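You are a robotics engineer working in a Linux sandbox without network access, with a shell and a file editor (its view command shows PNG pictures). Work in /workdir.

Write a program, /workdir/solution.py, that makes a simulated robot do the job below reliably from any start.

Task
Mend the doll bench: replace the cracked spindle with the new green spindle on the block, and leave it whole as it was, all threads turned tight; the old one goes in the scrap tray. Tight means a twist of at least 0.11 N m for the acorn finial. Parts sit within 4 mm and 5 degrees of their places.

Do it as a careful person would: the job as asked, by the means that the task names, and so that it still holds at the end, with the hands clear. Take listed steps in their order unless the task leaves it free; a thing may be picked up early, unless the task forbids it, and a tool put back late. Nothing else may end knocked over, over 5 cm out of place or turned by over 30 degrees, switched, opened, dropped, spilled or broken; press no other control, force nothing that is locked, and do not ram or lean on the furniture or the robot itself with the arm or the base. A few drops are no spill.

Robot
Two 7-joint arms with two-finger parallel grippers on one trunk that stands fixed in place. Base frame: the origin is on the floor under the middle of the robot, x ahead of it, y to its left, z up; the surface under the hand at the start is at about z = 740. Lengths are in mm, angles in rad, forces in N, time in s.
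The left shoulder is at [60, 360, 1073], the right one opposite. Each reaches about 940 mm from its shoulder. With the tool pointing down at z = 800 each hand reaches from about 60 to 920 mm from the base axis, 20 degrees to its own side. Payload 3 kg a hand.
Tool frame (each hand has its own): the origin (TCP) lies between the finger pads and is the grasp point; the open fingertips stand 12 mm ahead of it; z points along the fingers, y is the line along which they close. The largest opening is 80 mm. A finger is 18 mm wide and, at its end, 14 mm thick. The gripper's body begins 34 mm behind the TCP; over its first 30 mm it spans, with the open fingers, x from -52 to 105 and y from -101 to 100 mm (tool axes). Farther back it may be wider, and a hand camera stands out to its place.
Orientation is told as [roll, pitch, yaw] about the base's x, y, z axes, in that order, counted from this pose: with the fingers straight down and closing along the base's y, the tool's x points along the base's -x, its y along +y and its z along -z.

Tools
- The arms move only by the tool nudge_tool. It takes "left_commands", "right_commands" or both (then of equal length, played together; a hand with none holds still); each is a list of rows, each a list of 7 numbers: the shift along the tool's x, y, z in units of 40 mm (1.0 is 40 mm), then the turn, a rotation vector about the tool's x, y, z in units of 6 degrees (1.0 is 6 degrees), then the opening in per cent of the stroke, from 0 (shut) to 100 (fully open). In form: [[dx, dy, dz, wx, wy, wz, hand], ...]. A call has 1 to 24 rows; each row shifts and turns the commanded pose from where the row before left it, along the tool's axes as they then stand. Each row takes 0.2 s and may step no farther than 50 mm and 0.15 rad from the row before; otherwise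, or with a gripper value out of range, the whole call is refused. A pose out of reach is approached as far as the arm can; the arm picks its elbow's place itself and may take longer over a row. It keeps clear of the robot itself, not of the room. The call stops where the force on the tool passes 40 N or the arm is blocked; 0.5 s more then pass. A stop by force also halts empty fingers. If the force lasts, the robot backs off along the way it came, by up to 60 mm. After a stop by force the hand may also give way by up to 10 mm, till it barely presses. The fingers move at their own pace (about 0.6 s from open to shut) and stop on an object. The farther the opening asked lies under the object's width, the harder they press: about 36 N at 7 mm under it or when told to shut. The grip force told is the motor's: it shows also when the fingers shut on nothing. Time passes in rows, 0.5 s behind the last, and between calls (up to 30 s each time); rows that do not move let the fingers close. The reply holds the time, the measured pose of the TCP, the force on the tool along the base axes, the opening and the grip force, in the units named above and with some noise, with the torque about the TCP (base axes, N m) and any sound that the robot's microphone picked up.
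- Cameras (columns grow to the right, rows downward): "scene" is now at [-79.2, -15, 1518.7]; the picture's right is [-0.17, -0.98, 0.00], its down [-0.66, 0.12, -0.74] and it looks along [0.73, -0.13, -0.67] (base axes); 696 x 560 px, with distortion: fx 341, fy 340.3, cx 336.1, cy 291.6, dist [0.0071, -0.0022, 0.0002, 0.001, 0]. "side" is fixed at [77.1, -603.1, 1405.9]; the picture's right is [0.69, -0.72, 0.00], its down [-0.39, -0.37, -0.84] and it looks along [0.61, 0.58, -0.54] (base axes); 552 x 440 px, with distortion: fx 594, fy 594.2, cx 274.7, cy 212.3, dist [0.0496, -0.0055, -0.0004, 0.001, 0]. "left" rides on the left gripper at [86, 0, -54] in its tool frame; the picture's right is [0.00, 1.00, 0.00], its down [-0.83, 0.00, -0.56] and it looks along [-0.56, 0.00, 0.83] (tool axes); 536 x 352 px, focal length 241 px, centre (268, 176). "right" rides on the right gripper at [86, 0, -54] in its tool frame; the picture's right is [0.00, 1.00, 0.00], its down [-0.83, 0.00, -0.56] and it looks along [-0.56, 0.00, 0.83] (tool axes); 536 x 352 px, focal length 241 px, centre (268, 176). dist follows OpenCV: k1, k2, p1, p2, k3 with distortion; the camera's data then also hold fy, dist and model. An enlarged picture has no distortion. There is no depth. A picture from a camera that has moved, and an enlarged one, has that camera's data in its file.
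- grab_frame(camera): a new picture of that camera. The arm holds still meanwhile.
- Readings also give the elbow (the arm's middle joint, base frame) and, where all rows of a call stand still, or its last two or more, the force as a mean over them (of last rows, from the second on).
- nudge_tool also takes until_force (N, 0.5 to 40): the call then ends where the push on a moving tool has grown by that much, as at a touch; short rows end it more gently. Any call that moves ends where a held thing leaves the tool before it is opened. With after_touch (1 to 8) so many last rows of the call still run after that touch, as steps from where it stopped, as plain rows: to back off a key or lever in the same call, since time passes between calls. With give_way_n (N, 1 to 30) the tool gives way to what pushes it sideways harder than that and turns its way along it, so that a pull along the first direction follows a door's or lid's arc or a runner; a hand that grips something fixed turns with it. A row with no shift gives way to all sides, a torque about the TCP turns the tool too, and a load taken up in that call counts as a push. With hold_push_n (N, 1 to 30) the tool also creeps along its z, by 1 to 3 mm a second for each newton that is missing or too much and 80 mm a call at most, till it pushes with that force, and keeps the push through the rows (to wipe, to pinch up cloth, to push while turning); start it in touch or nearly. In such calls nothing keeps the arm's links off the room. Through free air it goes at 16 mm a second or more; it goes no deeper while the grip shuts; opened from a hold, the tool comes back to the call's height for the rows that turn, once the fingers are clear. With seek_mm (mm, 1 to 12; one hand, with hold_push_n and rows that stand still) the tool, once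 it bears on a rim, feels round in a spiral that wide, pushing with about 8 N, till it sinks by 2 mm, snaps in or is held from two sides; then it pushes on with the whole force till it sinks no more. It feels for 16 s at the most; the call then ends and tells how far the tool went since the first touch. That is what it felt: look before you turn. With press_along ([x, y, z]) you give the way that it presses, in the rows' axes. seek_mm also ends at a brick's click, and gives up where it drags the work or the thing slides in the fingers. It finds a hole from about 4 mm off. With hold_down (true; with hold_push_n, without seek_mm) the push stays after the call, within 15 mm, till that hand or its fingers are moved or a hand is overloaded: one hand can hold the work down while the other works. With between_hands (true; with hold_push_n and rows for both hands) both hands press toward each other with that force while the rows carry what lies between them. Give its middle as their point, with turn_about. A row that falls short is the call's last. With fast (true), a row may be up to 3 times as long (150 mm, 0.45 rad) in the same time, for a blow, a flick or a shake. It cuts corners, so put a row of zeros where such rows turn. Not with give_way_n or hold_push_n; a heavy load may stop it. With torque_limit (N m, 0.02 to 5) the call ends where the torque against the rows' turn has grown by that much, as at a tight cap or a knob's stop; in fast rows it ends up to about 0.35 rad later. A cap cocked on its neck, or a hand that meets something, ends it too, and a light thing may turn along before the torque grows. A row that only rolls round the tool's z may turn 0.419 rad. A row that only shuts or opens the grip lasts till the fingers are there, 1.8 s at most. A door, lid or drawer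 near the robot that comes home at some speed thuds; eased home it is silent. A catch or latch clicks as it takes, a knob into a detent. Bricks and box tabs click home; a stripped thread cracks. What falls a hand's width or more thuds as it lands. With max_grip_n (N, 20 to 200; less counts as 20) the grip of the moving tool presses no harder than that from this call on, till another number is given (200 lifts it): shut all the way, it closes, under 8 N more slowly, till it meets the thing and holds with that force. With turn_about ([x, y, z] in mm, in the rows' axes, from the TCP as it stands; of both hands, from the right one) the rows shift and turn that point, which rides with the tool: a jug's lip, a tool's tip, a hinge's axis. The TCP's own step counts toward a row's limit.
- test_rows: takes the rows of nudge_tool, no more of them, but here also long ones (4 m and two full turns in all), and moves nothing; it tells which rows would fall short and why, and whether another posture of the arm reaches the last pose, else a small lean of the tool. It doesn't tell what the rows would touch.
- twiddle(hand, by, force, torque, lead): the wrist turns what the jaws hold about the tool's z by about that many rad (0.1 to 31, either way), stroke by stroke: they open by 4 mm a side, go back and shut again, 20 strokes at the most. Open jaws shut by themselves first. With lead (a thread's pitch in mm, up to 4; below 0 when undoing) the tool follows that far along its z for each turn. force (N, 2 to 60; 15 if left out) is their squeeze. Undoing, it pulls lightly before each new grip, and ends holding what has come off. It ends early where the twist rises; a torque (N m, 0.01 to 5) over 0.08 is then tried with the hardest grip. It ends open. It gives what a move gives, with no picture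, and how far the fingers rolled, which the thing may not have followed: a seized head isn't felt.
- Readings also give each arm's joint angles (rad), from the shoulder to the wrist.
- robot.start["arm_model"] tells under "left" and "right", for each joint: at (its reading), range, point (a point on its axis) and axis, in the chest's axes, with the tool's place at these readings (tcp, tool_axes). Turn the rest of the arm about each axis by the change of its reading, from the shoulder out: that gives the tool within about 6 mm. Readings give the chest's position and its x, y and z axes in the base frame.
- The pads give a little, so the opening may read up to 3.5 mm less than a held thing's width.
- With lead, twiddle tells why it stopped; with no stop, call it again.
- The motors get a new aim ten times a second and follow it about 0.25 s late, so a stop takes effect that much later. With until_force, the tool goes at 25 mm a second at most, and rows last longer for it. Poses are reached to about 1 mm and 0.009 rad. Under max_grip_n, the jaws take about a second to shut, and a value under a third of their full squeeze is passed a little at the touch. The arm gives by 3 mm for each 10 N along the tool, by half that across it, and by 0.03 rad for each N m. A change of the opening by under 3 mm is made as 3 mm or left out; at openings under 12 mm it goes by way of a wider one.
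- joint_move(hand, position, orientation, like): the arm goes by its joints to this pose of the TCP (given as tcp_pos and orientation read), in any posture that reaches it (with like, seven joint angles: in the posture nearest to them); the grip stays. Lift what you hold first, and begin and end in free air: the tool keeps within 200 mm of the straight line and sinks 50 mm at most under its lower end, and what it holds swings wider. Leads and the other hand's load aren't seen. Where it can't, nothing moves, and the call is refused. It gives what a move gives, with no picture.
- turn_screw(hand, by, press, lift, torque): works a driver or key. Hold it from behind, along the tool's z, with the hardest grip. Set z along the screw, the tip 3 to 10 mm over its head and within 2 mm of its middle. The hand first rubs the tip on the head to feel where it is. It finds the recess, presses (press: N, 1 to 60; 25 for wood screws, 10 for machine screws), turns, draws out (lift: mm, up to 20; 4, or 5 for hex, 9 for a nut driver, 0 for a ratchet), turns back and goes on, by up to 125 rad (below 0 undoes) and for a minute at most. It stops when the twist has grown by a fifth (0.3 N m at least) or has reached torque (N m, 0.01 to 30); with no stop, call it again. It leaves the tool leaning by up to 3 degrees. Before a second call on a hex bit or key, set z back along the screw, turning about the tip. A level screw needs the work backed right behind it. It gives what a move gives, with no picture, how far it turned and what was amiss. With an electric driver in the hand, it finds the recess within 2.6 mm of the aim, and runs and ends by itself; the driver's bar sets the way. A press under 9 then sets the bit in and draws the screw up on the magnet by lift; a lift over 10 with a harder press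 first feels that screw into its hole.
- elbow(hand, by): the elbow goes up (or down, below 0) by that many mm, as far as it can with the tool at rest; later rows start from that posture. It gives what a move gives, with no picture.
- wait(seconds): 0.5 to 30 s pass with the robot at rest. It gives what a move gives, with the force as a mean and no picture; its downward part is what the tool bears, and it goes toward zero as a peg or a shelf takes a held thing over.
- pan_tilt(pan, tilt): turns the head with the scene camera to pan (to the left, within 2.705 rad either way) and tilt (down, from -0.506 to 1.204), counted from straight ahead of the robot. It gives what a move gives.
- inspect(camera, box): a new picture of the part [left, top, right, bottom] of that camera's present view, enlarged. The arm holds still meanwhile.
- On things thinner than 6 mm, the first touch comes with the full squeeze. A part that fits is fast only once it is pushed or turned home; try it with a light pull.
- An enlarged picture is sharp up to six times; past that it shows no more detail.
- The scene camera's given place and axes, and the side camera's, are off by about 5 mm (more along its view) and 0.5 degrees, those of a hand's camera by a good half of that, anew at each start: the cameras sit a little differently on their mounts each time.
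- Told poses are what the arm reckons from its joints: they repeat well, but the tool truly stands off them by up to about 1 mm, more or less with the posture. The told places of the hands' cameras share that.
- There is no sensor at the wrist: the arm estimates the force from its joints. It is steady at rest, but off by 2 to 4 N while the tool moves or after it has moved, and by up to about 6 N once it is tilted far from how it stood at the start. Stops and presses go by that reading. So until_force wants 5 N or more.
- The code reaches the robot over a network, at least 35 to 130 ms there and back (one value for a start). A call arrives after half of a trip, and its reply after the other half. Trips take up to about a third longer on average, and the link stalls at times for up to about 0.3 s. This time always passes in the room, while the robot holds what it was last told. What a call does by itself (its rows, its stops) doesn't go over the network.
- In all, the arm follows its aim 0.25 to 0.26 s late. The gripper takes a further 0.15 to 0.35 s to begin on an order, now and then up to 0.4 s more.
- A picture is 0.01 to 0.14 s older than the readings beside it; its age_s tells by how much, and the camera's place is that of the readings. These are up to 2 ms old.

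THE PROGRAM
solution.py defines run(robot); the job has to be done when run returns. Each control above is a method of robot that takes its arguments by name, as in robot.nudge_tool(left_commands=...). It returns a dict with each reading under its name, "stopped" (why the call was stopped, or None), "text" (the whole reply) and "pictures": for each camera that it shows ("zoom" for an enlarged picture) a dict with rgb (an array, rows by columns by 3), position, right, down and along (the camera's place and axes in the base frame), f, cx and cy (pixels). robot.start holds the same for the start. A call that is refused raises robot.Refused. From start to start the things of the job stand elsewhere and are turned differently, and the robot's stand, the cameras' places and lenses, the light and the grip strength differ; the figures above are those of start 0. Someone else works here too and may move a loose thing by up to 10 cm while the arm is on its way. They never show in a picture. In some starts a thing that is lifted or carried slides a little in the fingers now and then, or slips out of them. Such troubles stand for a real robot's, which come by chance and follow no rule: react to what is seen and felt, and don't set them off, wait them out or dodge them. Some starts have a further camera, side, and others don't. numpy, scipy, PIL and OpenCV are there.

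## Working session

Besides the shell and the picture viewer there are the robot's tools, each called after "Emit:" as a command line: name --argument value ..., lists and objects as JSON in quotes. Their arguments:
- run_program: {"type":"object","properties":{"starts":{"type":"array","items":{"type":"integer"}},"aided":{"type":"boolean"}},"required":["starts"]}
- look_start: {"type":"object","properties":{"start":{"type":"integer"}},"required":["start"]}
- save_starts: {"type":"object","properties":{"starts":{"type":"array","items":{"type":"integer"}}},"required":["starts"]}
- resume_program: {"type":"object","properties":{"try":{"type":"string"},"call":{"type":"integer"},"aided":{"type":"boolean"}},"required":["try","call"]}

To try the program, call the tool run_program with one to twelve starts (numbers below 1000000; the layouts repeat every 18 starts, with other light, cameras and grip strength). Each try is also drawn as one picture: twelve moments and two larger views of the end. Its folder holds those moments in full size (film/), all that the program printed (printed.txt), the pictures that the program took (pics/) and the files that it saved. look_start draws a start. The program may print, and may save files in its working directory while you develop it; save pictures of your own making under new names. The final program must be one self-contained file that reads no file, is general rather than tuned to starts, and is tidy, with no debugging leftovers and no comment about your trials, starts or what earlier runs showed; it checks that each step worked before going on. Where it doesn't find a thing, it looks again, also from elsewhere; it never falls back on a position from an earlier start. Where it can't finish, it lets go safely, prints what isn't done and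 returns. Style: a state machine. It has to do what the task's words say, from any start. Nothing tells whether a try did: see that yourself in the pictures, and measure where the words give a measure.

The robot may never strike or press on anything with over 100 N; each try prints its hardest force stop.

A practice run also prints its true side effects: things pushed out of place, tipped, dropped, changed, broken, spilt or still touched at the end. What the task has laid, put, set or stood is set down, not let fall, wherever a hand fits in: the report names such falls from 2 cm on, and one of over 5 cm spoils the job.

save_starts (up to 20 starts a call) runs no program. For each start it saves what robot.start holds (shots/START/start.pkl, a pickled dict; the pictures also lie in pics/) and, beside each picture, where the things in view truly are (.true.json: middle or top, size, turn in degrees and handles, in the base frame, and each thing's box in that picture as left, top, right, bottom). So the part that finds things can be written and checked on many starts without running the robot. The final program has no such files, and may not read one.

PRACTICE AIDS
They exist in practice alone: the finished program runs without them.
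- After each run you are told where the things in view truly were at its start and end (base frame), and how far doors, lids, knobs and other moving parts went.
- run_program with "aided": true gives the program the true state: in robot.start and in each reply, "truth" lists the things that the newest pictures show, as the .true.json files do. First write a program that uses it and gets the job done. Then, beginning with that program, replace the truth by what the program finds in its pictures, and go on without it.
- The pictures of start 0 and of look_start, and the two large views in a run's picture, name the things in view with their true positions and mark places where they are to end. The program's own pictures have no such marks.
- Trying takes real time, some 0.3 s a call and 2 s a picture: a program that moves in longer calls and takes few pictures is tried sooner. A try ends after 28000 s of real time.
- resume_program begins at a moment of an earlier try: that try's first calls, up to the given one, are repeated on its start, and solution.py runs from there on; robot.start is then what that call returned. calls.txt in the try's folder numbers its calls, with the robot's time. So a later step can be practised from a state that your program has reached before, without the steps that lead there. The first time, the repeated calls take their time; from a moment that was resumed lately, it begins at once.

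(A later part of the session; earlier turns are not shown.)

```bash
cd /workdir; cat dev/src/p7_plans.py dev/src/p8_job.py
```

```text
# --------------------------------------------------------------------------------- plans

HOLD_TILT = -64 * DEG
HANGING = np.linalg.inv(tool_pose(UP * SPINDLE_GRIP_Z, 0))     # the grip on a spindle's top
LYING_GRASPS = [np.linalg.inv(LYING) @ tool_pose((-28, 0, 13 + 0.1 * tilt), yaw, tilt * DEG)
                for yaw in (0, np.pi) for tilt in (0, 14, 26)]
Laying = namedtuple("Laying", "spindle arc")    # its pose when laid, and the tool's way there


def moved(points, poses):
    """The points as each of the poses places them."""
    return np.asarray(points, float) @ poses[:, :3, :3].transpose(0, 2, 1) + poses[:, None, :3, 3]


def hold_poses(bench, spot):
    """The holder's way onto this spot of the seat: back and high, back, over it, on it."""
    x, y = spot
    return [bench @ tool_pose((x, y, SEAT_Z + z), np.pi / 2, HOLD_TILT)
            for y, z in ((-140, 130), (-100, 30), (y, 30), (y, 15.5))]


def layings(middle, grip):
    """The ways to lay a spindle down from this grip, with its middle over that pose.

    One that hangs is stood on its foot and tipped over; it then turns about the fingertips.
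    """
    spindle = middle @ LYING
    if abs(grip[2, 2]) < 0.7:
        return [Laying(spindle, [spindle @ np.linalg.inv(grip)])]
    length = grip[2, 3] - 10.5
    tips = [(SPINDLE_LENGTH / 2 - length * np.sin(lean), 0, length * np.cos(lean) + 4 * np.sin(lean))
            for lean in np.linspace(27, 77, 11) * DEG]
    return [Laying(spindle, [middle @ tool_pose(tip, np.pi * (side > 0), side * tilt) @ pose(-10 * UP)
                             for tip, tilt in zip(tips, np.linspace(27, last_tilt, 11) * DEG)])
            for side, last_tilt in ((1, 27), (1, 14), (1, 0), (-1, 0))]


class Planner:
    """Chooses where the bench, the parts and the hands go."""

    def __init__(self, scene, worker, holder):
        self.scene, self.worker, self.holder = scene, worker, holder
        self.thread_spot = (-30 * holder.side, -60)     # leaves room round both finials

    @property
    def pull_spot(self):
        x = self.scene.cracked.seat[0, 3]
        return x - 17 * np.sign(x), -27

    def lookout(self, side, distance, height):
        """A clear pose of the worker whose camera sees the bench from that side, or None."""
        bench = self.scene.bench.pose
        yaw = heading(bench[:3, 0]) + side + np.pi
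        place = bench[:3, 3] - distance * level(yaw) + UP * height
        homeward = level(heading(self.worker.arm.shoulder - place))
        goals = [tool_pose(place + homeward * back, yaw) for back in range(0, 121, 20)]
        room = self.scene.clearance(self.worker, goals, 60, slack=0.25)
        return next((goal for goal, free in zip(goals, room) if free > 20), None)

    def watch_pose(self):
        """A pose of the holder whose camera faces the bench's back."""
        bench = self.scene.bench.pose
        goals = [bench @ turn("z", a * DEG) @ tool_pose((0, -215, 250), np.pi / 2, -42 * DEG)
                 for a in (0, 10, -10, 20, -20)]
        room = self.scene.clearance(self.holder, goals, 80, slack=0.25, alone=True)
        return goals[int(np.argmax(np.minimum(room, 25)))]

    def bench_way(self, goal):
        """Poses of the bench on the clearest of a few ways to the goal, and the room it leaves."""
        scene, bench = self.scene, self.scene.bench
        start, end = (np.array([*apply(where, BENCH_MIDDLE), heading(where[:3, 0])])
                      for where in (bench.pose, goal))
        end[3] = start[3] + wrapped(end[3] - start[3])
        points = skin(bench.whole())
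        best, most = None, -np.inf
        for shifted, turned in ((0.5, 0.5), (1, 0), (0, 1), (0.5, 0), (1, 0.5)):
            via = start + (end - start) * (shifted, shifted, 0, turned)
            way = [bench.pose]
            for a, b in ((start, via), (via, end)):
                count = int(max(np.linalg.norm(b[:3] - a[:3]) / 14, abs(b[3] - a[3]) / 0.08)) + 1
                way += [pose(row[:3]) @ turn("z", row[3]) @ pose(-BENCH_MIDDLE)
                        for row in np.linspace(a, b, count + 1)[1:]]
            swept = moved(points, np.array(way))
            room = np.minimum(scene.distance(swept, bench.members()).min(1),
                              scene.map.inland(swept[:, points[:, 2] < 5]).min(1))
            room = room.min() + max(0, 15 - room[0])
            if room > most + 3:
                best, most = way, room
            if room > 25:
                break
        return best, most

    def work_pose(self):
        """The nearest pose of the bench at which both hands work with ease."""
        scene, bench = self.scene, self.scene.bench
        now, members = bench.pose, bench.members()
        goals, costs = [], []
        for facing in (60, 70, 80, 90, 100):
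            yaw = -self.holder.side * facing * DEG - np.pi / 2
            for shift in itertools.product(range(-260, 261, 20), range(-260, 261, 20), [0]):
                goals.append(pose(apply(now, BENCH_MIDDLE) + shift) @ turn("z", yaw) @ pose(-BENCH_MIDDLE))
                costs.append(np.linalg.norm(shift) + 40 * abs(wrapped(yaw - heading(now[:3, 0]))))
        goals, costs = np.array(goals), np.array(costs)

        def demand(values, least, wanted):
            nonlocal goals, costs
            costs = (costs + 200 * np.maximum(wanted - values, 0) / (wanted - least))[values > least]
            goals = goals[values > least]
            if not len(goals):
                raise Setback("there is no place to work on the bench")

        posts = [(x, 0, 250) for x in POST_XS]
        reach = np.linalg.norm((moved(posts, goals) - self.worker.arm.shoulder)[..., :2], axis=2)
        demand(np.minimum(770 - reach.max(1), reach.min(1) - 380), 0, 35)
        demand(scene.map.inland(moved(bench.skin[bench.skin[:, 2] < 5], goals)).min(1), 25, 50)
        demand(scene.distance(moved(bench.skin, goals), members).min(1), 12, 45)
        demand(scene.map.distance(moved(posts, goals)).min(1), 110, 140)
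        demand(scene.new.distance(moved([(x, 0, 100) for x in (-88, 0, 88)], goals)).min(1), 70, 150)
        for step in (hold_poses(np.eye(4), self.pull_spot)[3], *hold_poses(np.eye(4), self.thread_spot)[1::2]):
            demand(self.holder.arm.solve(goals @ step)[1], 0.3, 0.55)
            demand(scene.clearance(self.holder, goals @ step, 24, skip=members, alone=True), 5, 15)
        order = np.argsort(costs)[:60]
        goals, costs = goals[order], costs[order]
        demand(np.array([self.bench_way(goal)[1] for goal in goals]), 8, 22)
        best, least = None, np.inf
        for i in np.argsort(costs)[:12]:
            if costs[i] < least:
                bench.settle(goals[i])
                room = self.scrap_room()
                bench.settle(now)
                if costs[i] + 15 * max(0, 15 - room) < least:
                    best, least = goals[i], costs[i] + 15 * max(0, 15 - room)
        return best

    def bare_poses(self, near, radius):
        """Level poses, turned all ways, on bare table within this distance of a point."""
        spots = self.scene.map.spots
        spots = spots[(np.rint(spots / 10) % 2 == 0).all(1)]
        spots = spots[np.linalg.norm(spots - near[:2], axis=1) < radius]
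        turns = np.array([turn("z", a * DEG) for a in range(0, 360, 30)])
        return (np.array([pose((*spot, TABLE_Z)) for spot in spots])[:, None] @ turns).reshape(-1, 4, 4)

    def parking_pose(self, hand):
        """Where to stand the held part: on bare table, near by and out of the way."""
        scene, part = self.scene, hand.load
        poses = self.bare_poses(hand.arm.shoulder, 770)
        feet = moved(part.skin[part.skin[:, 2] < 5], poses)
        inland = scene.map.inland(feet).min(1)
        poses, feet, inland = poses[inland > 30], feet[inland > 30], inland[inland > 30]
        apart = scene.distance(feet).min(1)
        goals = poses @ np.linalg.inv(hand.grip)
        turning = abs(wrapped(np.arctan2(-goals[:, 0, 1], goals[:, 1, 1]) - yaw_of(hand.aim)))
        costs = np.linalg.norm((goals - hand.aim)[:, :2, 3], axis=1) + 25 * turning
        costs += 3 * np.maximum(90 - inland, 0) + 5 * np.maximum(45 - apart, 0)
        order = np.argsort(np.where(apart > 22, costs, np.inf))[:np.sum(apart > 22)]
        best, least = None, np.inf
        for first in range(0, len(order), 400):
            batch = order[first:first + 400]
            if costs[batch[0]] > least:
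                break
            room = scene.clearance(hand, goals[batch], part.width + 17, slack=0.3)
            totals = np.where(room > 6, costs[batch] + 15 * np.maximum(22 - room, 0), np.inf)
            if totals.min() < least:
                best, least = poses[batch[totals.argmin()]], totals.min()
        if best is None:
            raise Setback(f"there is no place to put down the {part.name}")
        return best

    def laying_room(self, hand, layings, alone=False, touch=()):
        load, hand.load = hand.load, None
        rooms = [self.scene.clearance(hand, [laying.arc[end] for laying in layings], 24, touch,
                                      [self.scene.cracked], 0.2, alone) for end in (0, -1)]
        hand.load = load
        return np.minimum(*rooms)

    def tray_laying(self, hand, grip, alone=False):
        """The best way to lay a spindle in the tray from this grip, and the room it leaves."""
        tray = self.scene.tray
        outline = [(54, 0, 0), (-54, 0, 0), *itertools.product((-42, -18), (-28, 28), [0])]
        options, margins = [], []
        for x, y, yaw in itertools.product((-14, 0, 14), (-14, 0, 14), range(0, 360, 20)):
            middle = pose((x, y, TRAY_FLOOR)) @ turn("z", yaw * DEG)
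            margin = (np.array([77, 52]) - abs(apply(middle, outline)[:, :2])).min()
            if margin > 8:
                options += layings(tray.pose @ middle, grip)
                margins += [margin] * (len(options) - len(margins))
        room = np.minimum(self.laying_room(hand, options, alone, [tray]), 18)
        best = int(np.argmax(room + 0.4 * np.minimum(margins, 20)))
        return options[best], room[best]

    def scrap_grasps(self, hand):
        """The grasps on a lying spindle with which this hand has most room at the tray, and that room."""
        rooms = [self.tray_laying(hand, np.linalg.inv(grasp), True)[1] for grasp in LYING_GRASPS]
        return [grasp for grasp, room in zip(LYING_GRASPS, rooms) if room > max(rooms) - 5], max(rooms)

    def scrap_room(self):
        """The room that is left at the tray, less some if it takes the holder to get there."""
        room = self.tray_laying(self.worker, HANGING, alone=True)[1]
        return room if room > 11 else max(room, self.scrap_grasps(self.holder)[1] - 7)

    def handover_laying(self, giver, taker):
        """A way to lay the spindle on the table where the other hand can pick it up."""
        scene = self.scene
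        middles = self.bare_poses(taker.arm.shoulder, 760)
        middles = middles[np.linalg.norm((middles[:, :3, 3] - giver.arm.shoulder)[:, :2], axis=1) < 760]
        around = moved(list(itertools.product((-55, 0, 55), (-25, 25), [5])), middles)
        space = np.minimum(scene.map.inland(around) - 25, scene.distance(around)).min(1)
        order = np.argsort(-space)[:300]
        options = [laying for middle in middles[order] for laying in layings(middle, giver.grip)]
        space = np.repeat(space[order], len(options) // len(order))
        picks = [scene.clearance(taker, [laying.spindle @ grasp for laying in options], 30,
                                 slack=0.25, alone=True) for grasp in self.scrap_grasps(taker)[0]]
        room = np.minimum(self.laying_room(giver, options), np.max(picks, axis=0))
        if room.max() < 3:
            raise Setback("there is no place to hand the spindle over")
        return options[int(np.argmax(np.minimum(room, 14) + 0.1 * np.minimum(space, 70)))]


# ------------------------------------------------------------------------------- the job

class State(enum.Enum):
    SURVEY = "find the bench, the tray and the new spindle"
    STUDY = "find the cracked spindle"
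    TURN_BENCH = "turn the bench to suit both hands"
    TAKE_APART = "take off the finials, the crest board and the rail"
    PULL = "pull out the cracked spindle"
    SCRAP = "lay the cracked spindle in the tray"
    BUILD = "fit the new spindle, the rail, the crest board and the finials"
    TIGHTEN = "tighten the finials"
    TURN_BACK = "stand the bench as it stood"
    CHECK = "check the work"
    DONE = "done"


HOLD_FORCE = 28
PUSH_FORCE = 30
TIGHTENING_GRIPS = (29, 29, 32, 36)     # the fingers slip at about 0.008 N m for each newton
TRIAL_TWIST = 0.11 + 0.07               # N m: tight, and the most that the reading is off by
THREAD_LENGTH = THREAD_TURNS * THREAD_PITCH


def inward(finial):
    """Yaws of a hand over this finial, from the bench's own, whose camera faces the bench."""
    return np.array([-25, 0, 25]) * DEG + np.pi * (finial.seat[0, 3] > 0)


class Job:
    def __init__(self, robot):
        readings = dict(robot.start)
        self.hands = [Hand(robot, name, readings) for name in ("left", "right")]
        self.holder, self.worker = self.hands
        self.scene = Scene(self.hands, Camera("scene", readings["pictures"]["scene"]))
        self.bench = self.scene.bench
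        self.plan = None
        self.views = []
        self.first_pose = None      # of the bench
        self.held_at = None         # the spot of the seat that the holder presses on
        self.state = State.SURVEY

    def run(self):
        setbacks = 0
        while self.state is not State.DONE:
            try:
                self.state = getattr(self, self.state.name.lower())()
            except Setback as setback:
                print(f"Trying to {self.state.value}: {setback}.")
                setbacks += 1
                if setbacks > 1:
                    return
                self.back_off()
        print("The bench is mended.")

    def back_off(self):
        hand = self.worker
        hand.aim = hand.pose
        if not hand.load:
            hand.open(min(max(hand.width + 8, 30), 80))
        hand.reach(raised(hand.aim, 50), 10)

    # ---- looking

    def overview(self, round_number=0):
        """Views from the free hands and the head, from other places in each round."""
        x, y, z = ((520, 250, 1200), (640, 190, 1150), (430, 350, 1230))[round_number % 3]
        hands = [hand for hand in self.hands if not (self.held_at and hand is self.holder)]
        for hand in hands:
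            self.scene.travel(hand, tool_pose((x, hand.side * y, z), 0), None if hand.load else 80)
        return [self.scene.look(hand) for hand in hands] + [self.scene.look()]

    def find_crack(self):
        scene = self.scene
        for side in (-90, 90, -60, -120, 60, 120):
            goal = self.plan.lookout(side * DEG, 110, 265)
            if goal is not None:
                scene.travel(self.worker, goal)
                view = scene.look_at_back(self.worker)
< truncated lines 299-367 >
...10 and angle < 4 * DEG:
                return
            way = np.array(self.plan.bench_way(goal)[0])
            grasp = max(crest.grasps(), key=lambda g: hand.arm.solve(way @ crest.seat @ g)[1].min())
            self.approach(hand, crest, [grasp], 40)
            path = [where @ crest.seat @ grasp for where in self.plan.bench_way(goal)[0]]
            self.close_on(hand, crest, path[0])
            hand.reach(raised(path[0], 6), 3)
            hand.follow([raised(where, 6) for where in path])
            hand.reach(at_height(hand.aim, path[0][2, 3]), 3)
            self.bench.settle(footing(hand.pose @ np.linalg.inv(crest.seat @ grasp)))
            hand.open(40)
            hand.move(raised(hand.aim, 75), 25)
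            self.scene.refind(self.bench, hand)
        raise Setback("the bench won't stand where it should")

    # ---- handling parts

    def approach(self, hand, part, grasps, opening, slack=0.12):
        """Brings the open hand over a part and sees it there; returns the best of the grasps."""
        scene = self.scene
        for _ in range(4):
            goals = [part.pose @ grasp for grasp in grasps]
            grasp = grasps[scene.roomiest(hand, goals, opening=opening, touch=[part], slack=slack)]
            scene.travel(hand, raised(part.pose @ grasp, 62), opening)
            if scene.refind(self.bench if part.base is self.bench else part, hand) < 8:
                return grasp
        raise Setback(f"the {part.name} keeps moving")

    def lower_onto(self, hand, goal):
        above = raised(goal, 30)
        hand.go(hand.arm.between(hand.aim, above, 20, 0.1) + hand.arm.between(above, goal, 8, 0.1))

    def close_on(self, hand, part, goal):
        self.lower_onto(hand, goal)
        hand.shut()
        if abs(hand.width - part.width) > 3.5:
            raise Setback(f"the jaws closed to {hand.width} mm on the {part.name}")

    def take(self, hand, part, grasps=None, opening=None):
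        """Grips a part where it is."""
        grasp = self.approach(hand, part, grasps or part.grasps(), opening or part.width + 17)
        if part.round and part.pose[2, 2] > 0.9:
            part.pose, grasp = part.pose @ turn("z", yaw_of(grasp)), turn("z", -yaw_of(grasp)) @ grasp
        goal = part.pose @ grasp
        self.close_on(hand, part, goal)
        off = (np.linalg.inv(goal) @ hand.pose)[:3, 3] * (1, 0, 1)
        hand.load, hand.grip = part, np.linalg.inv(grasp @ pose(off))
        part.put_on(None)

    def release(self, hand, where, base=None):
        """Opens the hand on the held part, which is then at that pose, and rises."""
        part = hand.load
        hand.open(part.width + 14)
        hand.load, part.pose = None, where
        if base:
            part.put_on(base, np.linalg.inv(base.pose) @ where)
        hand.move(raised(hand.aim, 62), 15)

    def park(self, hand):
        scene, part = self.scene, hand.load
        where = self.plan.parking_pose(hand)
        scene.travel(hand, raised(where @ np.linalg.inv(hand.grip), 30))
        scene.check_grip(hand, scene.look(hand))
        goal = where @ np.linalg.inv(hand.grip)
        hand.reach(raised(goal, 8), 10)
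        hand.reach(raised(goal, -0.7), 3)
        self.release(hand, where)
        scene.refind(part, hand)

    def lay(self, hand, laying, base=None):
        """Lays the spindle down; a hanging one is stood on its foot and tipped between the fingers."""
        first = laying.arc[0]
        self.scene.travel(hand, raised(first, 45))
        hand.move(raised(first, 6), 12)
        stop = hand.follow([raised(first, 2), *laying.arc], max_grip_n=20)
        if stop and gap(hand.pose, laying.arc[-1])[0] > 20:
            raise Setback(f"laying the spindle down was stopped: {stop}")
        self.release(hand, laying.spindle, base)

    def fit_part(self, part, seat):
        """Brings the held part down into this seat on the bench and lets go of it there."""
        hand, scene = self.worker, self.scene

        def goal(seat, height=0.0):
            return raised(self.bench.pose @ seat @ np.linalg.inv(hand.grip), height)

        yaws = inward(part) if part in scene.finials else np.arange(0, 360, 10 if part.round else 360) * DEG
        seats = [seat @ turn("z", yaw) for yaw in yaws]
        seat = seats[scene.roomiest(hand, [goal(seat) for seat in seats], opening=part.width + 14,
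                                    touch=self.bench.members())]
        above = STUD_TOP + 28 - seat[2, 3]
        near = part.clear - (seat - part.seat)[2, 3]
        scene.travel(hand, goal(pose((0, 40, 0)) @ seat, above))
        scene.refind(self.bench, hand)
        hand.move(goal(seat, above))
        entered = 10.8 if part is scene.new else 1.5
        for attempt in range(4):
            hand.move(goal(seat, near))
            scene.refind(self.bench, hand)
            scene.check_grip(hand, self.watch())
            hand.move(goal(seat, near - 4), 4)
            hand.sink(goal(seat, entered - 3), 5)
            if attempt and hand.pose[2, 3] > goal(seat, entered)[2, 3]:
                hand.push(8, seek_mm=3)
            print(part.name, "height", hand.pose[2, 3] - goal(seat)[2, 3], hand.read("wrist_force"))
            if hand.pose[2, 3] < goal(seat, entered)[2, 3]:
                break
            hand.move(at_height(hand.aim, goal(seat, near)[2, 3]), 6)
        else:
            raise Setback(f"the {part.name} doesn't go into its place")
        if part is scene.new:
            for _ in range(5):
                before = hand.pose[2, 3]
                hand.push(PUSH_FORCE)
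                if before - hand.pose[2, 3] < 1:
                    break
        self.release(hand, self.bench.pose @ seat, self.bench)
        scene.refind(self.bench, hand)
        scene.misfit(part, self.watch())

    # ---- the finials' threads

    def over_finial(self, finial):
        """Brings the open hand over a finial; returns the pose for a low grip across the arch."""
        finial.put_on(self.bench, pose(finial.rest[:3, 3]))
        self.approach(self.worker, finial, [tool_pose(UP * 17, yaw) for yaw in inward(finial)], 33.6)
        grips = np.array([self.bench.pose @ finial.seat @ tool_pose(UP * 17, yaw) for yaw in (0, np.pi)])
        grip = grips[np.argmax(self.worker.arm.solve(grips)[1])]
        self.worker.move(at_height(grip, self.worker.aim[2, 3]), 40)
        return grip

    def loosen(self, finial, grip):
        """A short stroke with a hard grip, low on a finial that is down on the crest board."""
        hand = self.worker
        forth = [grip @ turn("z", a * DEG) for a in np.linspace(35, -35, 7)]
        self.close_on(hand, finial, forth[0])
        stop = hand.follow(forth[1:])
        hand.open(33.6)
        if stop:
            raise Setback(f"the stroke was stopped: {stop}")

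    def wring(self, finial, grip):
        """Turns a finial home till the fingers slip, and then tries whether it is tight."""
        hand = self.worker
        forth = [grip @ turn("z", a * DEG) for a in np.linspace(-33, 33, 11)]
        self.lower_onto(hand, forth[0])
        for force in TIGHTENING_GRIPS:
            for options in ({}, {"torque_limit": TRIAL_TWIST}):
                hand.move(forth[0])
                hand.shut(force)
                stop = hand.follow(forth[1:], **options)
                gripped = abs(hand.width - finial.width) < 3.5
                hand.open(33.6)
                if not gripped or stop and "torque" not in stop:
                    raise Setback(f"the fingers lost the finial: {stop}")
            if stop:
                hand.move(raised(hand.aim, 62), 20)
                return
        raise Setback("the finial doesn't come tight")

    def spin(self, finial, way, turns):
        """Long strokes with a light grip, high enough for the fingers to pass over the arch."""
        hand = self.worker
        place = (self.bench.pose @ finial.seat)[:3, 3] + 25 * UP
        hand.move(tool_pose(place, yaw_of(hand.aim)), 10, 30.4)
        ends = (hand.read("joint angles")[6] - hand.arm.limits[6] + (-0.25, 0.25)) * hand.arm.sign
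        hand.go(hand.roll(hand.aim, way * min(way * ends)))
        start, stroke = hand.aim, np.ptp(ends)
        forth = hand.roll(start, way * stroke)
        for _ in range(int(np.ceil(turns * 2 * np.pi / stroke))):
            stop = hand.play([(where, 0.0) for where in [start, *forth, forth[-1]]], max_grip_n=20)
            if stop or abs(hand.width - finial.width) > 3.5:
                raise Setback(f"the fingers lost the finial: {stop or hand.width}")
            stop = hand.play([(where, 30.4) for where in [*forth[::-1], start]])
            if stop:
                raise Setback(f"the stroke was stopped: {stop}")
        hand.move(raised(start, 55), 25)

    # ---- the states

    def survey(self):
        scene = self.scene
        for round_number in range(3):
            self.views = self.overview(round_number)
            if scene.search(self.bench, self.views):
                scene.track(self.bench, self.views, 5, [view.camera for view in self.views])
                if scene.search(scene.tray, self.views) & scene.search(scene.stand, self.views):
                    scene.map = TableMap(self.views, scene.solids())
                    toward = scene.new.pose[1, 3] - scene.tray.pose[1, 3]
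                    self.worker, self.holder = sorted(self.hands, key=lambda h: -h.side * toward)
                    self.plan = Planner(scene, self.worker, self.holder)
                    return State.STUDY
        raise Setback("the bench, the tray or the new spindle isn't to be seen")

    def study(self):
        hand, scene = self.worker, self.scene
        self.rest(self.holder)
        goals = [self.plan.lookout(side * DEG, 45, 310) for side in (0, 90, 180, 270)]
        for goal in sorted((g for g in goals if g is not None), key=hand.arm.unwound_yaw, reverse=True):
            scene.travel(hand, goal, 60)
            self.views.append(scene.look(hand))
        cameras = [scene.head_camera] + [each.camera for each in self.hands]
        if not (scene.track(self.bench, self.views, 12, cameras)
                and scene.track(scene.tray, self.views, 8) and scene.track(scene.new, self.views, 8)):
            return State.SURVEY
        scene.map = TableMap(self.views, scene.solids())
        scene.cracked = self.find_crack()
        scene.cracked.name = "cracked spindle"
        scene.cracked.rests = scene.new.rests = [LYING]
        scene.new.seat = scene.cracked.seat
        self.first_pose = self.bench.pose
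        return State.TURN_BENCH

    def turn_bench(self):
        self.carry_bench(self.plan.work_pose())
        return State.TAKE_APART

    def take_apart(self):
        hand, scene = self.worker, self.scene
        part = hand.load or next((part for part in (*scene.finials, scene.crest, scene.rail)
                                  if part.base is self.bench), None)
        if part is None:
            return State.PULL
        if not hand.load:
            self.hold(self.plan.thread_spot)
            if part in scene.finials:
                grip = self.over_finial(part)
                if part.rest[2, 3] < ACORN_Z + 1:
                    self.loosen(part, grip)
                    part.put_on(self.bench, raised(part.seat, THREAD_LENGTH))
                    self.spin(part, 1, THREAD_TURNS + 0.4)
                else:
                    self.spin(part, 1, 1.5)
            rest = part.rest
            self.take(hand, part, [tool_pose(UP * part.grip_z, yaw) for yaw in inward(part)] if part.round else None)
            start = hand.aim
            hand.reach(raised(start, 5), 2)
            if hand.resting_force() < -9:
                hand.reach(start, 2)
                hand.load = None
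                part.put_on(self.bench, rest)
                raise Setback(f"the {part.name} doesn't come off")
            hand.move(raised(start, part.clear), 5)
        self.park(hand)
        return State.TAKE_APART

    def pull(self):
        hand, part = self.worker, self.scene.cracked
        self.hold(self.plan.pull_spot)
        self.take(hand, part, opening=24)
        for height in (3, 6, 9, 12, 24):
            hand.reach(at_height(hand.aim, TABLE_Z + SPINDLE_Z + 89 + height), 2)
            print("holder", self.holder.pose[:3, 3], self.holder.read("wrist_force"))
        self.scene.refind(self.bench, hand)
        hand.move(at_height(hand.aim, TABLE_Z + STUD_TOP + part.grip_z + 15), 20)
        return State.SCRAP

    def scrap(self):
        scene, part = self.scene, self.scene.cracked
        hand = next((hand for hand in self.hands if hand.load), None)
        if hand is None:
            hand = max(self.hands, key=lambda each: self.plan.scrap_grasps(each)[1])
            self.rest(self.worker if hand is self.holder else self.holder)
            self.take(hand, part, self.plan.scrap_grasps(hand)[0], 30)
            hand.move(raised(hand.aim, 40), 10)
        other = self.worker if hand is self.holder else self.holder
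        self.rest(other)
        laying, room = self.plan.tray_laying(hand, hand.grip)
        if room < 11 and room < self.plan.scrap_grasps(other)[1] - 7:
            self.lay(hand, self.plan.handover_laying(hand, other))
            scene.refind(part, hand)
            return State.SCRAP
        if room < 0:
            raise Setback("the tray is out of reach")
        scene.travel(hand, raised(laying.arc[0], 90))
        scene.refind(scene.tray, hand)
        self.lay(hand, self.plan.tray_laying(hand, hand.grip)[0], scene.tray)
        scene.refind(part, hand)
        if hand is self.holder:
            self.rest(hand)
        return State.BUILD

    def build(self):
        hand, scene = self.worker, self.scene
        part = next((part for part in (scene.new, scene.rail, scene.crest, *scene.finials[::-1])
                     if part.base is not self.bench), None)
        if part is None:
            return State.TIGHTEN
        if not hand.load:
            self.watch()
            self.take(hand, part)
            hand.move(raised(hand.aim, 25), 5)
        self.fit_part(part, raised(part.seat, THREAD_LENGTH * (part in scene.finials)))
        return State.BUILD

    def tighten(self):
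        for finial in self.scene.finials:
            if finial.rest[2, 3] > ACORN_Z + 1:
                self.hold(self.plan.thread_spot)
                self.over_finial(finial)
                self.spin(finial, -1, THREAD_TURNS + 1.4)
                finial.put_on(self.bench, finial.seat)
                self.wring(finial, self.over_finial(finial))
        view = self.watch()
        for part in self.bench.riders:
            self.scene.misfit(part, view)
        self.rest(self.holder)
        return State.TURN_BACK

    def turn_back(self):
        self.carry_bench(self.first_pose)
        return State.CHECK

    def check(self):
        self.rest(self.worker)
        return State.DONE


def run(robot):
    Job(robot).run()
```

```bash
cd /workdir; sed -n 66,160p dev/src/p8_job.py; cat dev/debug.py; cat dev/build.py; cat dev/x2.py; cat dev/sum.sh dev/lg.sh dev/off.py dev/sub.py; nproc
```

```text
    def overview(self, round_number=0):
        """Views from the free hands and the head, from other places in each round."""
        x, y, z = ((520, 250, 1200), (640, 190, 1150), (430, 350, 1230))[round_number % 3]
        hands = [hand for hand in self.hands if not (self.held_at and hand is self.holder)]
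        for hand in hands:
            self.scene.travel(hand, tool_pose((x, hand.side * y, z), 0), None if hand.load else 80)
        return [self.scene.look(hand) for hand in hands] + [self.scene.look()]

    def find_crack(self):
        scene = self.scene
        for side in (-90, 90, -60, -120, 60, 120):
            goal = self.plan.lookout(side * DEG, 110, 265)
            if goal is not None:
                scene.travel(self.worker, goal)
                view = scene.look_at_back(self.worker)
                if not scene.track(self.bench, [view]):
                    raise Setback("the bench isn't where it was")
                marks = scene.crack_marks(view)
                if marks.max() > 0.1 + 2 * np.sort(marks)[-2]:
                    return scene.spindles[int(marks.argmax())]
        raise Setback("no spindle shows a crack")

    def watch(self):
        """The holder's view of the bench's back, with its camera set right by the bench."""
        hand = self.holder
        self.let_go()
        goal = self.plan.watch_pose()
        if gap(hand.aim, goal)[0] > 25:
            self.scene.travel(hand, goal, 80)
        view = self.scene.look_at_back(hand)
        result = fit(self.bench.whole(), self.bench.pose, [view], np.zeros(6),
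                     self.scene.background(self.bench), 12, [hand.camera])
        print("watch", round(result.support, 2), result.count, hand.camera.error)
        if result.support < FOUND:
            raise Setback("the bench isn't where it was")
        return view

    # ---- holding the bench

    def hold(self, spot):
        """Has the holder press the seat down at this spot."""
        hand = self.holder
        if self.held_at == spot and hand.read("wrist_force")[2] > HOLD_FORCE - 12:
            return
        if self.held_at:
            self.lift_holder()
        else:
            self.scene.travel(hand, hold_poses(self.bench.pose, spot)[0], 24)
            self.scene.refind(self.bench, self.worker)
            hand.move(hold_poses(self.bench.pose, spot)[1], 30)
        over, on = hold_poses(self.bench.pose, spot)[2:]
        self.held_at = spot
        hand.move(over, 15)
        hand.reach(on, 4)
        hand.push(HOLD_FORCE, hold_down=True)
        if hand.read("wrist_force")[2] < HOLD_FORCE - 12 or abs(hand.pose[2, 3] - on[2, 3]) > 5:
            self.let_go()
            raise Setback("the holder doesn't bear on the seat")

    def lift_holder(self):
        self.holder.aim = self.holder.pose
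        self.holder.move(raised(self.holder.aim, 16), 8)

    def let_go(self):
        if self.held_at:
            high, back = hold_poses(self.bench.pose, self.held_at)[:2]
            self.held_at = None
            self.lift_holder()
            self.holder.move(back, 20)
            self.holder.move(high, 30)

    def rest(self, hand):
        if hand is self.holder:
            self.let_go()
        self.scene.travel(hand, tool_pose((400, hand.side * 430, 1180), 0))

    # ---- moving the bench

    def carry_bench(self, goal):
        """Lifts the bench a little by its crest board and stands it at the goal."""
        hand, crest = self.worker, self.scene.crest
        for _ in range(3):
            shift, angle = gap(self.bench.pose, goal)
            if shift < 10 and angle < 4 * DEG:
                return
            way = np.array(self.plan.bench_way(goal)[0])
            grasp = max(crest.grasps(), key=lambda g: hand.arm.solve(way @ crest.seat @ g)[1].min())
            self.approach(hand, crest, [grasp], 40)
            path = [where @ crest.seat @ grasp for where in self.plan.bench_way(goal)[0]]
            self.close_on(hand, crest, path[0])
            hand.reach(raised(path[0], 6), 3)
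            hand.follow([raised(where, 6) for where in path])
            hand.reach(at_height(hand.aim, path[0][2, 3]), 3)
            self.bench.settle(footing(hand.pose @ np.linalg.inv(crest.seat @ grasp)))
            hand.open(40)


# ---- development wrapper
import pickle, time, traceback, base64, zlib
LOG=open('log.txt','w')
_print=print
def print(*a):
    line=' '.join(str(x) for x in a).replace('\n',' ')
    LOG.write(line+'\n'); LOG.flush()
    if line.startswith(('Trying','The bench','Not done','ERR')): _print(line)
np.set_printoptions(suppress=True,precision=2,linewidth=200)
DBG={'n':0,'truth':{}, 'pics':0}
def truth_bench():
    th=DBG.get('last') or []
    s=[t for t in th if t['name']=='doll bench seat']
    if not s: return None
    s=s[0]; T=pose(s['centre'])@turn('z',s['yaw']*DEG)@pose((0,32.5,-101))
    A=[(0,-32.5)];B=[s['centre'][:2]]
    for t in th:
        if 'centre' not in t or t is s: continue
        l=apply(np.linalg.inv(T),t['centre'])
        if abs(l[1])<3 and 110<l[2]<216 and t['tilt']<2:
            xs=np.array([-88,-51,-17,0,17,51,88]); x=xs[np.argmin(abs(xs-l[0]))]
            if abs(x-l[0])<2.5 and ('spindle' not in t['name'] or 'rail' in t['name'] or abs(l[2]-117)<2): A.append((x,0));B.append(t['centre'][:2])
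    A=np.array(A,float);B=np.array(B,float); a=A-A.mean(0); b=B-B.mean(0)
    num=(a[:,0]*b[:,1]-a[:,1]*b[:,0]).sum()+57.3**2*np.sin(s['yaw']*DEG); den=(a*b).sum()+57.3**2*np.cos(s['yaw']*DEG)
    R=turn('z',np.arctan2(num,den))
    return pose((*(B.mean(0)-R[:2,:2]@A.mean(0)),740))@R
def short(t): return f"{t['name'][:12]} {[int(x) for x in t['centre']]} {t['yaw']:.0f}/{t['tilt']}".replace(', ',',')
_call=Hand.call
def call(self,control,/,**k):
    r=_call(self,control,**k); DBG['n']+=1
    if r.get('truth') and control in('grab_frame','inspect'): DBG['last']=r['truth']
    if control not in('grab_frame','inspect'):
        L=self.readings;h=self.name
        extra=[l[:260] for l in r['text'].split('\n') if not l.startswith(('left_','right_','chest','head','time_s','right joints','left joints','stopped'))]
        rows=k.get(h+'_commands',[])
        print(f"  {DBG['n']} {control[:5]} {h[0]} t{L['time_s']:.0f} n{len(rows)} {L[h+'_tcp_pos']} e{np.round((self.pose-self.aim)[:3,3],1).tolist()} y{yaw_of(self.pose)/DEG:.1f} t{tilt_of(self.pose)/DEG:.1f} F{L[h+'_wrist_force']} Tz{L[h+'_wrist_torque'][2]} w{L[h+'_gripper_width']} g{L[h+'_finger_force']} q{np.round(L[h+'_joint angles'],2).tolist()} {r['stopped'] or ''} {extra or ''}".replace(', ',','))
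    return r
Hand.call=call
_view=Scene.view_of
def view_of(self,camera,picture,hand):
    v=_view(self,camera,picture,hand); DBG['pics']+=1
    rec=dict(picture=dict(picture,rgb=cv2.imencode('.png',picture['rgb'])[1]),hand=hand and hand.name,truth=DBG.get('last'),error=v.camera.error.copy(),
        fingers=hand and (hand.width,hand.pose),balls=[b for o in self.hands if o is not hand for b in zip(*o.balls_now())],
        loads=[(h.load and self.things.index(h.load),h.grip,None,h.pose) for h in self.hands],
        things=[(t.name,t.pose,getattr(t,'base',None) and self.things.index(t.base),getattr(t,'rest',None)) for t in self.things])
    pickle.dump(rec,open(f"v{DBG['n']:04d}.pkl",'wb'))
    print(f"  {DBG['n']} view {hand and hand.name}")
    for t in self.things:
        if t.pose is None or not DBG.get('last') or not self.map: continue
        h=next((h for h in self.hands if h.load is t),None)
        P=h.pose@h.grip if h else t.pose
        c=apply(P,(0,-32.5,101) if t is self.bench else (28,0,12) if t is self.stand else (t.boxes[:,0].min(0)+t.boxes[:,1].max(0))/2)
        key={'bench':'seat','tray':'scrap tray','block':'block','rail':'rail','crest board':'crest','finial':'acorn','cracked spindle':'cracked'}.get(t.name)
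        if t is self.new: key='green spindle'
        if key is None: continue
        ts=[x for x in DBG['last'] if 'centre' in x and key in x['name']]
        if len(ts)<{'acorn':2,'green spindle':4}.get(key,1): continue
        x=min(ts,key=lambda x:np.linalg.norm(c-x['centre'])); d=np.linalg.norm(c-x['centre'])
        if d>7 and DBG.get(('odd',id(t)))!=x['centre']: DBG['odd',id(t)]=x['centre']; print(f"    ODD {t.name} held={bool(h)} believed {c.round()} truth {short(x)}")
    return v
Scene.view_of=view_of
_fit=fit
def fit(shape,start,views,play,others=(),reach=12,calibrate=()):
    r=_fit(shape,start,views,play,others,reach,calibrate); DBG['fit']=r; return r
_track=Scene.track
def track(self,thing,views,*a,**k):
    before=thing.pose; ok=_track(self,thing,views,*a,**k); r=DBG['fit']
    d=np.linalg.inv(before)@thing.pose
    msg=f"    track {thing.name} ok={ok} s{r.support:.2f} n{r.count} at {thing.pose[:3,3]} moved {d[:3,3]} {heading(d[:3,0])/DEG:.2f}"
    if thing is self.bench:
        T=truth_bench()
        if T is not None: e=np.linalg.inv(T)@thing.pose; msg+=f" ERR {e[:2,3]} {heading(e[:3,0])/DEG:.2f}"
    elif DBG.get('last'):
        c=apply(thing.pose,(thing.boxes[:,0].min(0)+thing.boxes[:,1].max(0))/2)
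        t=min((t for t in DBG['last'] if 'centre' in t),key=lambda t:np.linalg.norm(c-t['centre']),default=None)
        if t: msg+=f" ERR {c-t['centre']} {short(t)}"
    print(msg); return ok
Scene.track=track
_grip=Scene.check_grip
def check_grip(self,hand,view):
    part=hand.load; g=hand.grip; _grip(self,hand,view); r=DBG['fit']; d=np.linalg.inv(hand.pose)@r.pose
    msg=f"    grip {part.name} {view.camera.name} s{r.support:.2f} n{r.count} shift {d[:3,3]} pitch {d[0,2]/DEG:.1f} foot {(d@g-g)[:3,3]} used={g is not hand.grip}"
    if DBG.get('last'):
        c=apply(hand.pose@hand.grip,(part.boxes[:,0].min(0)+part.boxes[:,1].max(0))/2)
        t=min((t for t in DBG['last'] if 'centre' in t),key=lambda t:np.linalg.norm(c-t['centre']),default=None)
        if t: msg+=f" ERR {hand.pose[:3,:3].T@(c-t['centre'])} tilt {t['tilt']}"
    print(msg)
Scene.check_grip=check_grip
_search=Scene.search
def search(self,thing,*a,**k):
    ok=_search(self,thing,*a,**k); print(f"    search {thing.name} ok={ok} s{DBG.get('found')} {thing.pose[:3,3] if ok else ''}"); return ok
Scene.search=search
_find=find
def find(*a,**k):
    r=_find(*a,**k); DBG['found']=round(r.support,2); return r
def dump(job):
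    r=job.hands[0].robot; v=job.views; job.views=[]; rd=job.hands[0].readings
    for h in job.hands: h.robot=None; h.readings=None
    def plain(o):
        if isinstance(o,(Job,Hand,Arm,Camera,Thing,Room,TableMap,Planner)):
            if id(o) in memo: return ('ref',memo[id(o)])
            memo[id(o)]=len(memo); n=memo[id(o)]
            return ('obj',n,type(o).__name__,{k:plain(x) for k,x in o.__dict__.items() if k not in('distances','shape','boxes','skin')})
        if isinstance(o,State): return ('state',o.name)
        if isinstance(o,list): return ('list',[plain(x) for x in o])
        return ('val',o)
    memo={}
    data=plain(job)
    for h in job.hands: h.robot=r; h.readings=rd
    job.views=v
    return zlib.compress(pickle.dumps(data))
def load(blob,robot):
    memo={}
    def build(d):
        if d[0]=='ref': return memo[d[1]]
        if d[0]=='state': return State[d[1]]
        if d[0]=='list': return [build(x) for x in d[1]]
        if d[0]=='val': return d[1]
        o=object.__new__(globals()[d[2]]); memo[d[1]]=o
        for k,x in d[3].items(): setattr(o,k,build(x))
        if isinstance(o,Thing):
            o.shape={'bench':FRAME,'tray':TRAY,'block':STAND,'rail':RAIL,'crest board':CREST,'finial':ACORN}.get(o.name,SPINDLE); o.boxes,o.skin=bounds(o.shape),skin(o.shape)
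        if isinstance(o,TableMap):
            o.distances=(ndimage.distance_transform_edt(np.arange(o.SHAPE[2])*o.CELL>=o.heights[...,None])-0.5)*o.CELL
        return o
    job=build(pickle.loads(zlib.decompress(blob)))
    rd=dict(robot.start) if robot else {}
    for h in job.hands: h.robot=robot; h.readings=rd
    return job
def wrap(name):
    f=getattr(Job,name)
    def g(self):
        print(f"== {name} after call {DBG['n']} t={self.worker.readings['time_s']} cpu={time.process_time():.0f}")
        open(f"s{DBG['n']:04d}.bin",'wb').write(dump(self))
        if name==STOP_AT: raise KeyboardInterrupt
        return f(self)
    setattr(Job,name,g)
for st in State:
    if st is not State.DONE: wrap(st.name.lower())
def run(robot):
    try:
        if RESUME:
            job=load(base64.b64decode(RESUME[1]),robot); DBG['n']=RESUME[0]
            for h in job.hands: h.aim=h.pose; h.__dict__.setdefault('hardest',36.0)
        else: job=Job(robot)
        if EXPERIMENT: EXPERIMENT(job)
        else: job.run()
    except KeyboardInterrupt: pass
    except Exception:
        print('ERR',traceback.format_exc()[-900:])
"""build.py [final] [stop=state] [resume=run:call] [exp=file]"""
import sys,glob,base64
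src=''.join(open(f).read() for f in sorted(glob.glob('/workdir/dev/src/p*.py')))
a=dict((x.split('=')+[''])[:2] for x in sys.argv[1:])
if 'final' not in a:
    src+='\nSTOP_AT=%r\nRESUME=None\nEXPERIMENT=None\n'%a.get('stop')
    if 'resume' in a:
        run,n=a['resume'].split(':'); src+='RESUME=(%d,%r)\n'%(int(n),base64.b64encode(open(f'/workdir/runs/{run}/s{int(n):04d}.bin','rb').read()).decode())
    src+=open('/workdir/dev/debug.py').read()
    if 'exp' in a: src+=open(a['exp']).read()
open('/workdir/solution.py','w').write(src)
compile(src,'solution.py','exec')
def EXPERIMENT(job):
    hand=job.worker; sc=job.scene; B=lambda: job.bench.pose
    def fz(): return float(hand.read('wrist_force')[2])
    def zs(tag):
        sc.look(hand); print('EXP',tag,[(t['name'][:5],t['centre'],t['tilt']) for t in DBG['last'] if 'cracked' in t['name'] or 'seat' in t['name']])
    def series(tag,r,ds):
        F=[]
        for d in ds:
            hand.play([(raised(r,d),0.0)]); F.append(f"{hand.pose[2,3]-r[2,3]:.1f}:{fz()}/{hand.width}")
        print('EXP',tag,' '.join(F),'grip',hand.read('finger_force'))
    c=sc.cracked
    job.hold(job.plan.pull_spot)
    g0=job.approach(hand,c,c.grasps(),24); g=raised(c.pose@g0,3)
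    up=np.sign((g[:3,1]@B()[:3,1]))      # roll that lifts the palm's end at the front
    for roll in (0,3,6,9):
        job.lower_onto(hand,g); hand.shut()
        r=g@pose((0,0,3.5))@turn('x',up*roll*DEG)@pose((0,0,-3.5))
        hand.play([(r,0.0)]*2); print('EXP rolled',roll,hand.read('wrist_force'),hand.read('wrist_torque'),hand.width)
        series(f'push roll {roll}',r,-np.arange(2,15,2.0)); hand.open(24); hand.play([(raised(g,-10)@turn('x',up*roll*DEG/2),24),(g,24),(raised(g,30),24)]); hand.go([raised(g,60)]); zs(roll); sc.refind(job.bench,hand)
    job.hold(job.plan.thread_spot); sc.refind(job.bench,hand)
    def at(z,d,tilt=54): return B()@pose((17,0,63+z))@turn('z',10*DEG)@tool_pose((0,d,0),-np.pi/2,-tilt*DEG)
    print('EXP room',sc.clearance(hand,[at(z,d) for z,d in ((110,50),(70,30),(50,11),(28,11))],20,touch=job.bench.members()))
    sc.travel(hand,at(110,50),20); hand.move(at(70,30),10)
    for d in (11,8):
        W=[]
        for z in np.arange(54,27,-2.0):
            hand.move(at(z,d),8,20); hand.shut(); W.append(f"{z:.0f}:{hand.width}"); hand.open(20)
        print('EXP corner',d,' '.join(W))
    hand.move(at(70,30),10); hand.move(at(130,70),20); zs('end')
#!/bin/bash
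# sum.sh prefix : key lines of each run
for d in /workdir/runs/$1_*; do echo "--- $(basename $d) $(grep '^==' $d/log.txt | tail -1) grip $(grep -oE ' g[0-9]+' $d/log.txt | tr -d ' g' | sort -n | tail -1) pull $(awk '/^== pull/{p=1} /^== scrap/{p=0} p' $d/log.txt | grep -oE 'F\[[^]]*\]' | sed -E 's/.*,//; s/]//' | sort -n | head -1)"
awk '/^  [0-9]+ /{n=$1} /ODD|Trying|ERR T|height|Not done|ok=False|sound|heard/{print n":"$0}' $d/log.txt | sed -E 's/ +/ /g; s/([0-9]\.[0-9])[0-9]+/\1/g; s/ q\[[^]]*\]//' | cut -c1-${W:-200}; done
#!/bin/bash
# lg.sh run from to : compact log between call numbers
awk -v a=$2 -v b=$3 '/^  [0-9]+ /{n=$1} n>=a&&n<=b' /workdir/runs/$1/log.txt | sed -E 's/ q\[[^]]*\]//; s/ +/ /g; s/\[ /[/g; s/ nudge//; s/ view (left|right|None)$/ V/; s/ ok=True//; s/ at \[[^]]*\]//' | cut -c1-${W:-170}
exec(open('/workdir/dev/vt.py').read())
import builtins
_dbg=open('/workdir/dev/debug.py').read()
import zlib,base64
exec(_dbg[_dbg.index('def load(blob'):_dbg.index('def wrap(name')])
import re
def state(run,n=None):
    fs=sorted(glob.glob(f'/workdir/runs/{run}/s*.bin')); f=fs[-1] if n is None else f'/workdir/runs/{run}/s{n:04d}.bin'
    job=load(open(f,'rb').read(),None); n=int(f[-8:-4])
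    rd=job.hands[0].readings
    for h in job.hands:
        ls=[l for l in open(f'/workdir/runs/{run}/log.txt') if re.match(r'  \d+ \w+ '+h.name[0]+' t',l) and int(l.split()[0])<=n]
        q=json.loads(re.search(r' q(\[.*?\])',ls[-1]).group(1))
        rd[h.name+'_joint angles']=q; rd[h.name+'_gripper_width']=float(re.search(r' w([\d.]+)',ls[-1]).group(1)); rd[h.name+'_tcp_pos']=h.aim[:3,3]
        rd[h.name+'_orientation']=Rotation.from_matrix(h.aim[:3,:3]*(-1,1,-1)).as_euler('xyz')
    return job
def first(s): return os.path.basename(glob.glob(f'/workdir/runs/01[678]_start{s}')[0])
def plan_image(job,extra=(),k=0.45):
    m=job.scene.map; x0,x1,y0,y1=330,1130,-700,500
    im=np.zeros((int((x1-x0)*k),int((y1-y0)*k),3),np.uint8)
    X,Y=np.meshgrid(x1-np.arange(im.shape[0])/k,y1-np.arange(im.shape[1])/k,indexing='ij')
    i=np.clip(np.rint((X-250)/10).astype(int),0,99); j=np.clip(np.rint((Y+850)/10).astype(int),0,169)
    im[:]=np.where(m.top[i,j][...,None],(150,190,220),(60,60,60)); im[...,0]+=(m.heights[i,j]/280*190).astype(np.uint8)*(~m.top[i,j])
    def px(p): return np.rint(np.column_stack([(y1-p[:,1])*k,(x1-p[:,0])*k])).astype(np.int32)
    col={GREEN:(0,150,0),YELLOW:(0,230,230),GREY:(120,110,110),PALE:(200,230,250),PLAIN:(0,0,0),HIDDEN:(0,0,0)}
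    for s in sorted(job.scene.solids(),key=lambda s:s.corners[:,2].max()): cv2.fillConvexPoly(im,cv2.convexHull(px(s.corners)),col[s.colour])
    for sol,c in extra:
        for s in sol: cv2.polylines(im,[cv2.convexHull(px(s.corners))],True,c,1)
    return im
def rec_view(run,n,job):
    r=pickle.load(open(f'/workdir/runs/{run}/v{n:04d}.pkl','rb')); p=dict(r['picture']); p['rgb']=cv2.imdecode(p['rgb'],1)
    cam=object.__new__(Camera); cam.error=r['error']; sc=job.scene
    v=View(cam,p,placed(finger_solids(r['fingers'][0]),r['fingers'][1]) if r['fingers'] else [],r['balls'])
    for t,(name,ps,base,rest) in zip(sc.things,r['things']): t.pose=ps; t.riders=[]
    for t,(name,ps,base,rest) in zip(sc.things,r['things']):
        if isinstance(t,Part):
            t.base=None if base is None else sc.things[base]; t.rest=rest
            if t.base: t.base.riders.append(t)
    for h,(l,g,b,ps) in zip(job.hands,r['loads']):
        h.load=None if l is None else sc.things[l]; h.grip=g; h.bias=b; h.aim=ps
        h.readings[h.name+'_tcp_pos']=ps[:3,3]; h.readings[h.name+'_orientation']=Rotation.from_matrix(ps[:3,:3]*(-1,1,-1)).as_euler('xyz')
    return v,p['rgb'],r
def sub(p,*pairs):
    import glob
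    p=glob.glob('/workdir/dev/src/'+p+'*.py')[0]; s=open(p).read()
    for a,b in zip(pairs[::2],pairs[1::2]):
        assert s.count(a)==1,(s.count(a),a)
        s=s.replace(a,b)
    open(p,'w').write(s)
def between(p,start,end,new):
    import glob
    p=glob.glob('/workdir/dev/src/'+p+'*.py')[0]; s=open(p).read()
    a=s.index(start); b=s.index(end,a+1) if end else len(s)
    open(p,'w').write(s[:a]+new+s[b:])
2
```

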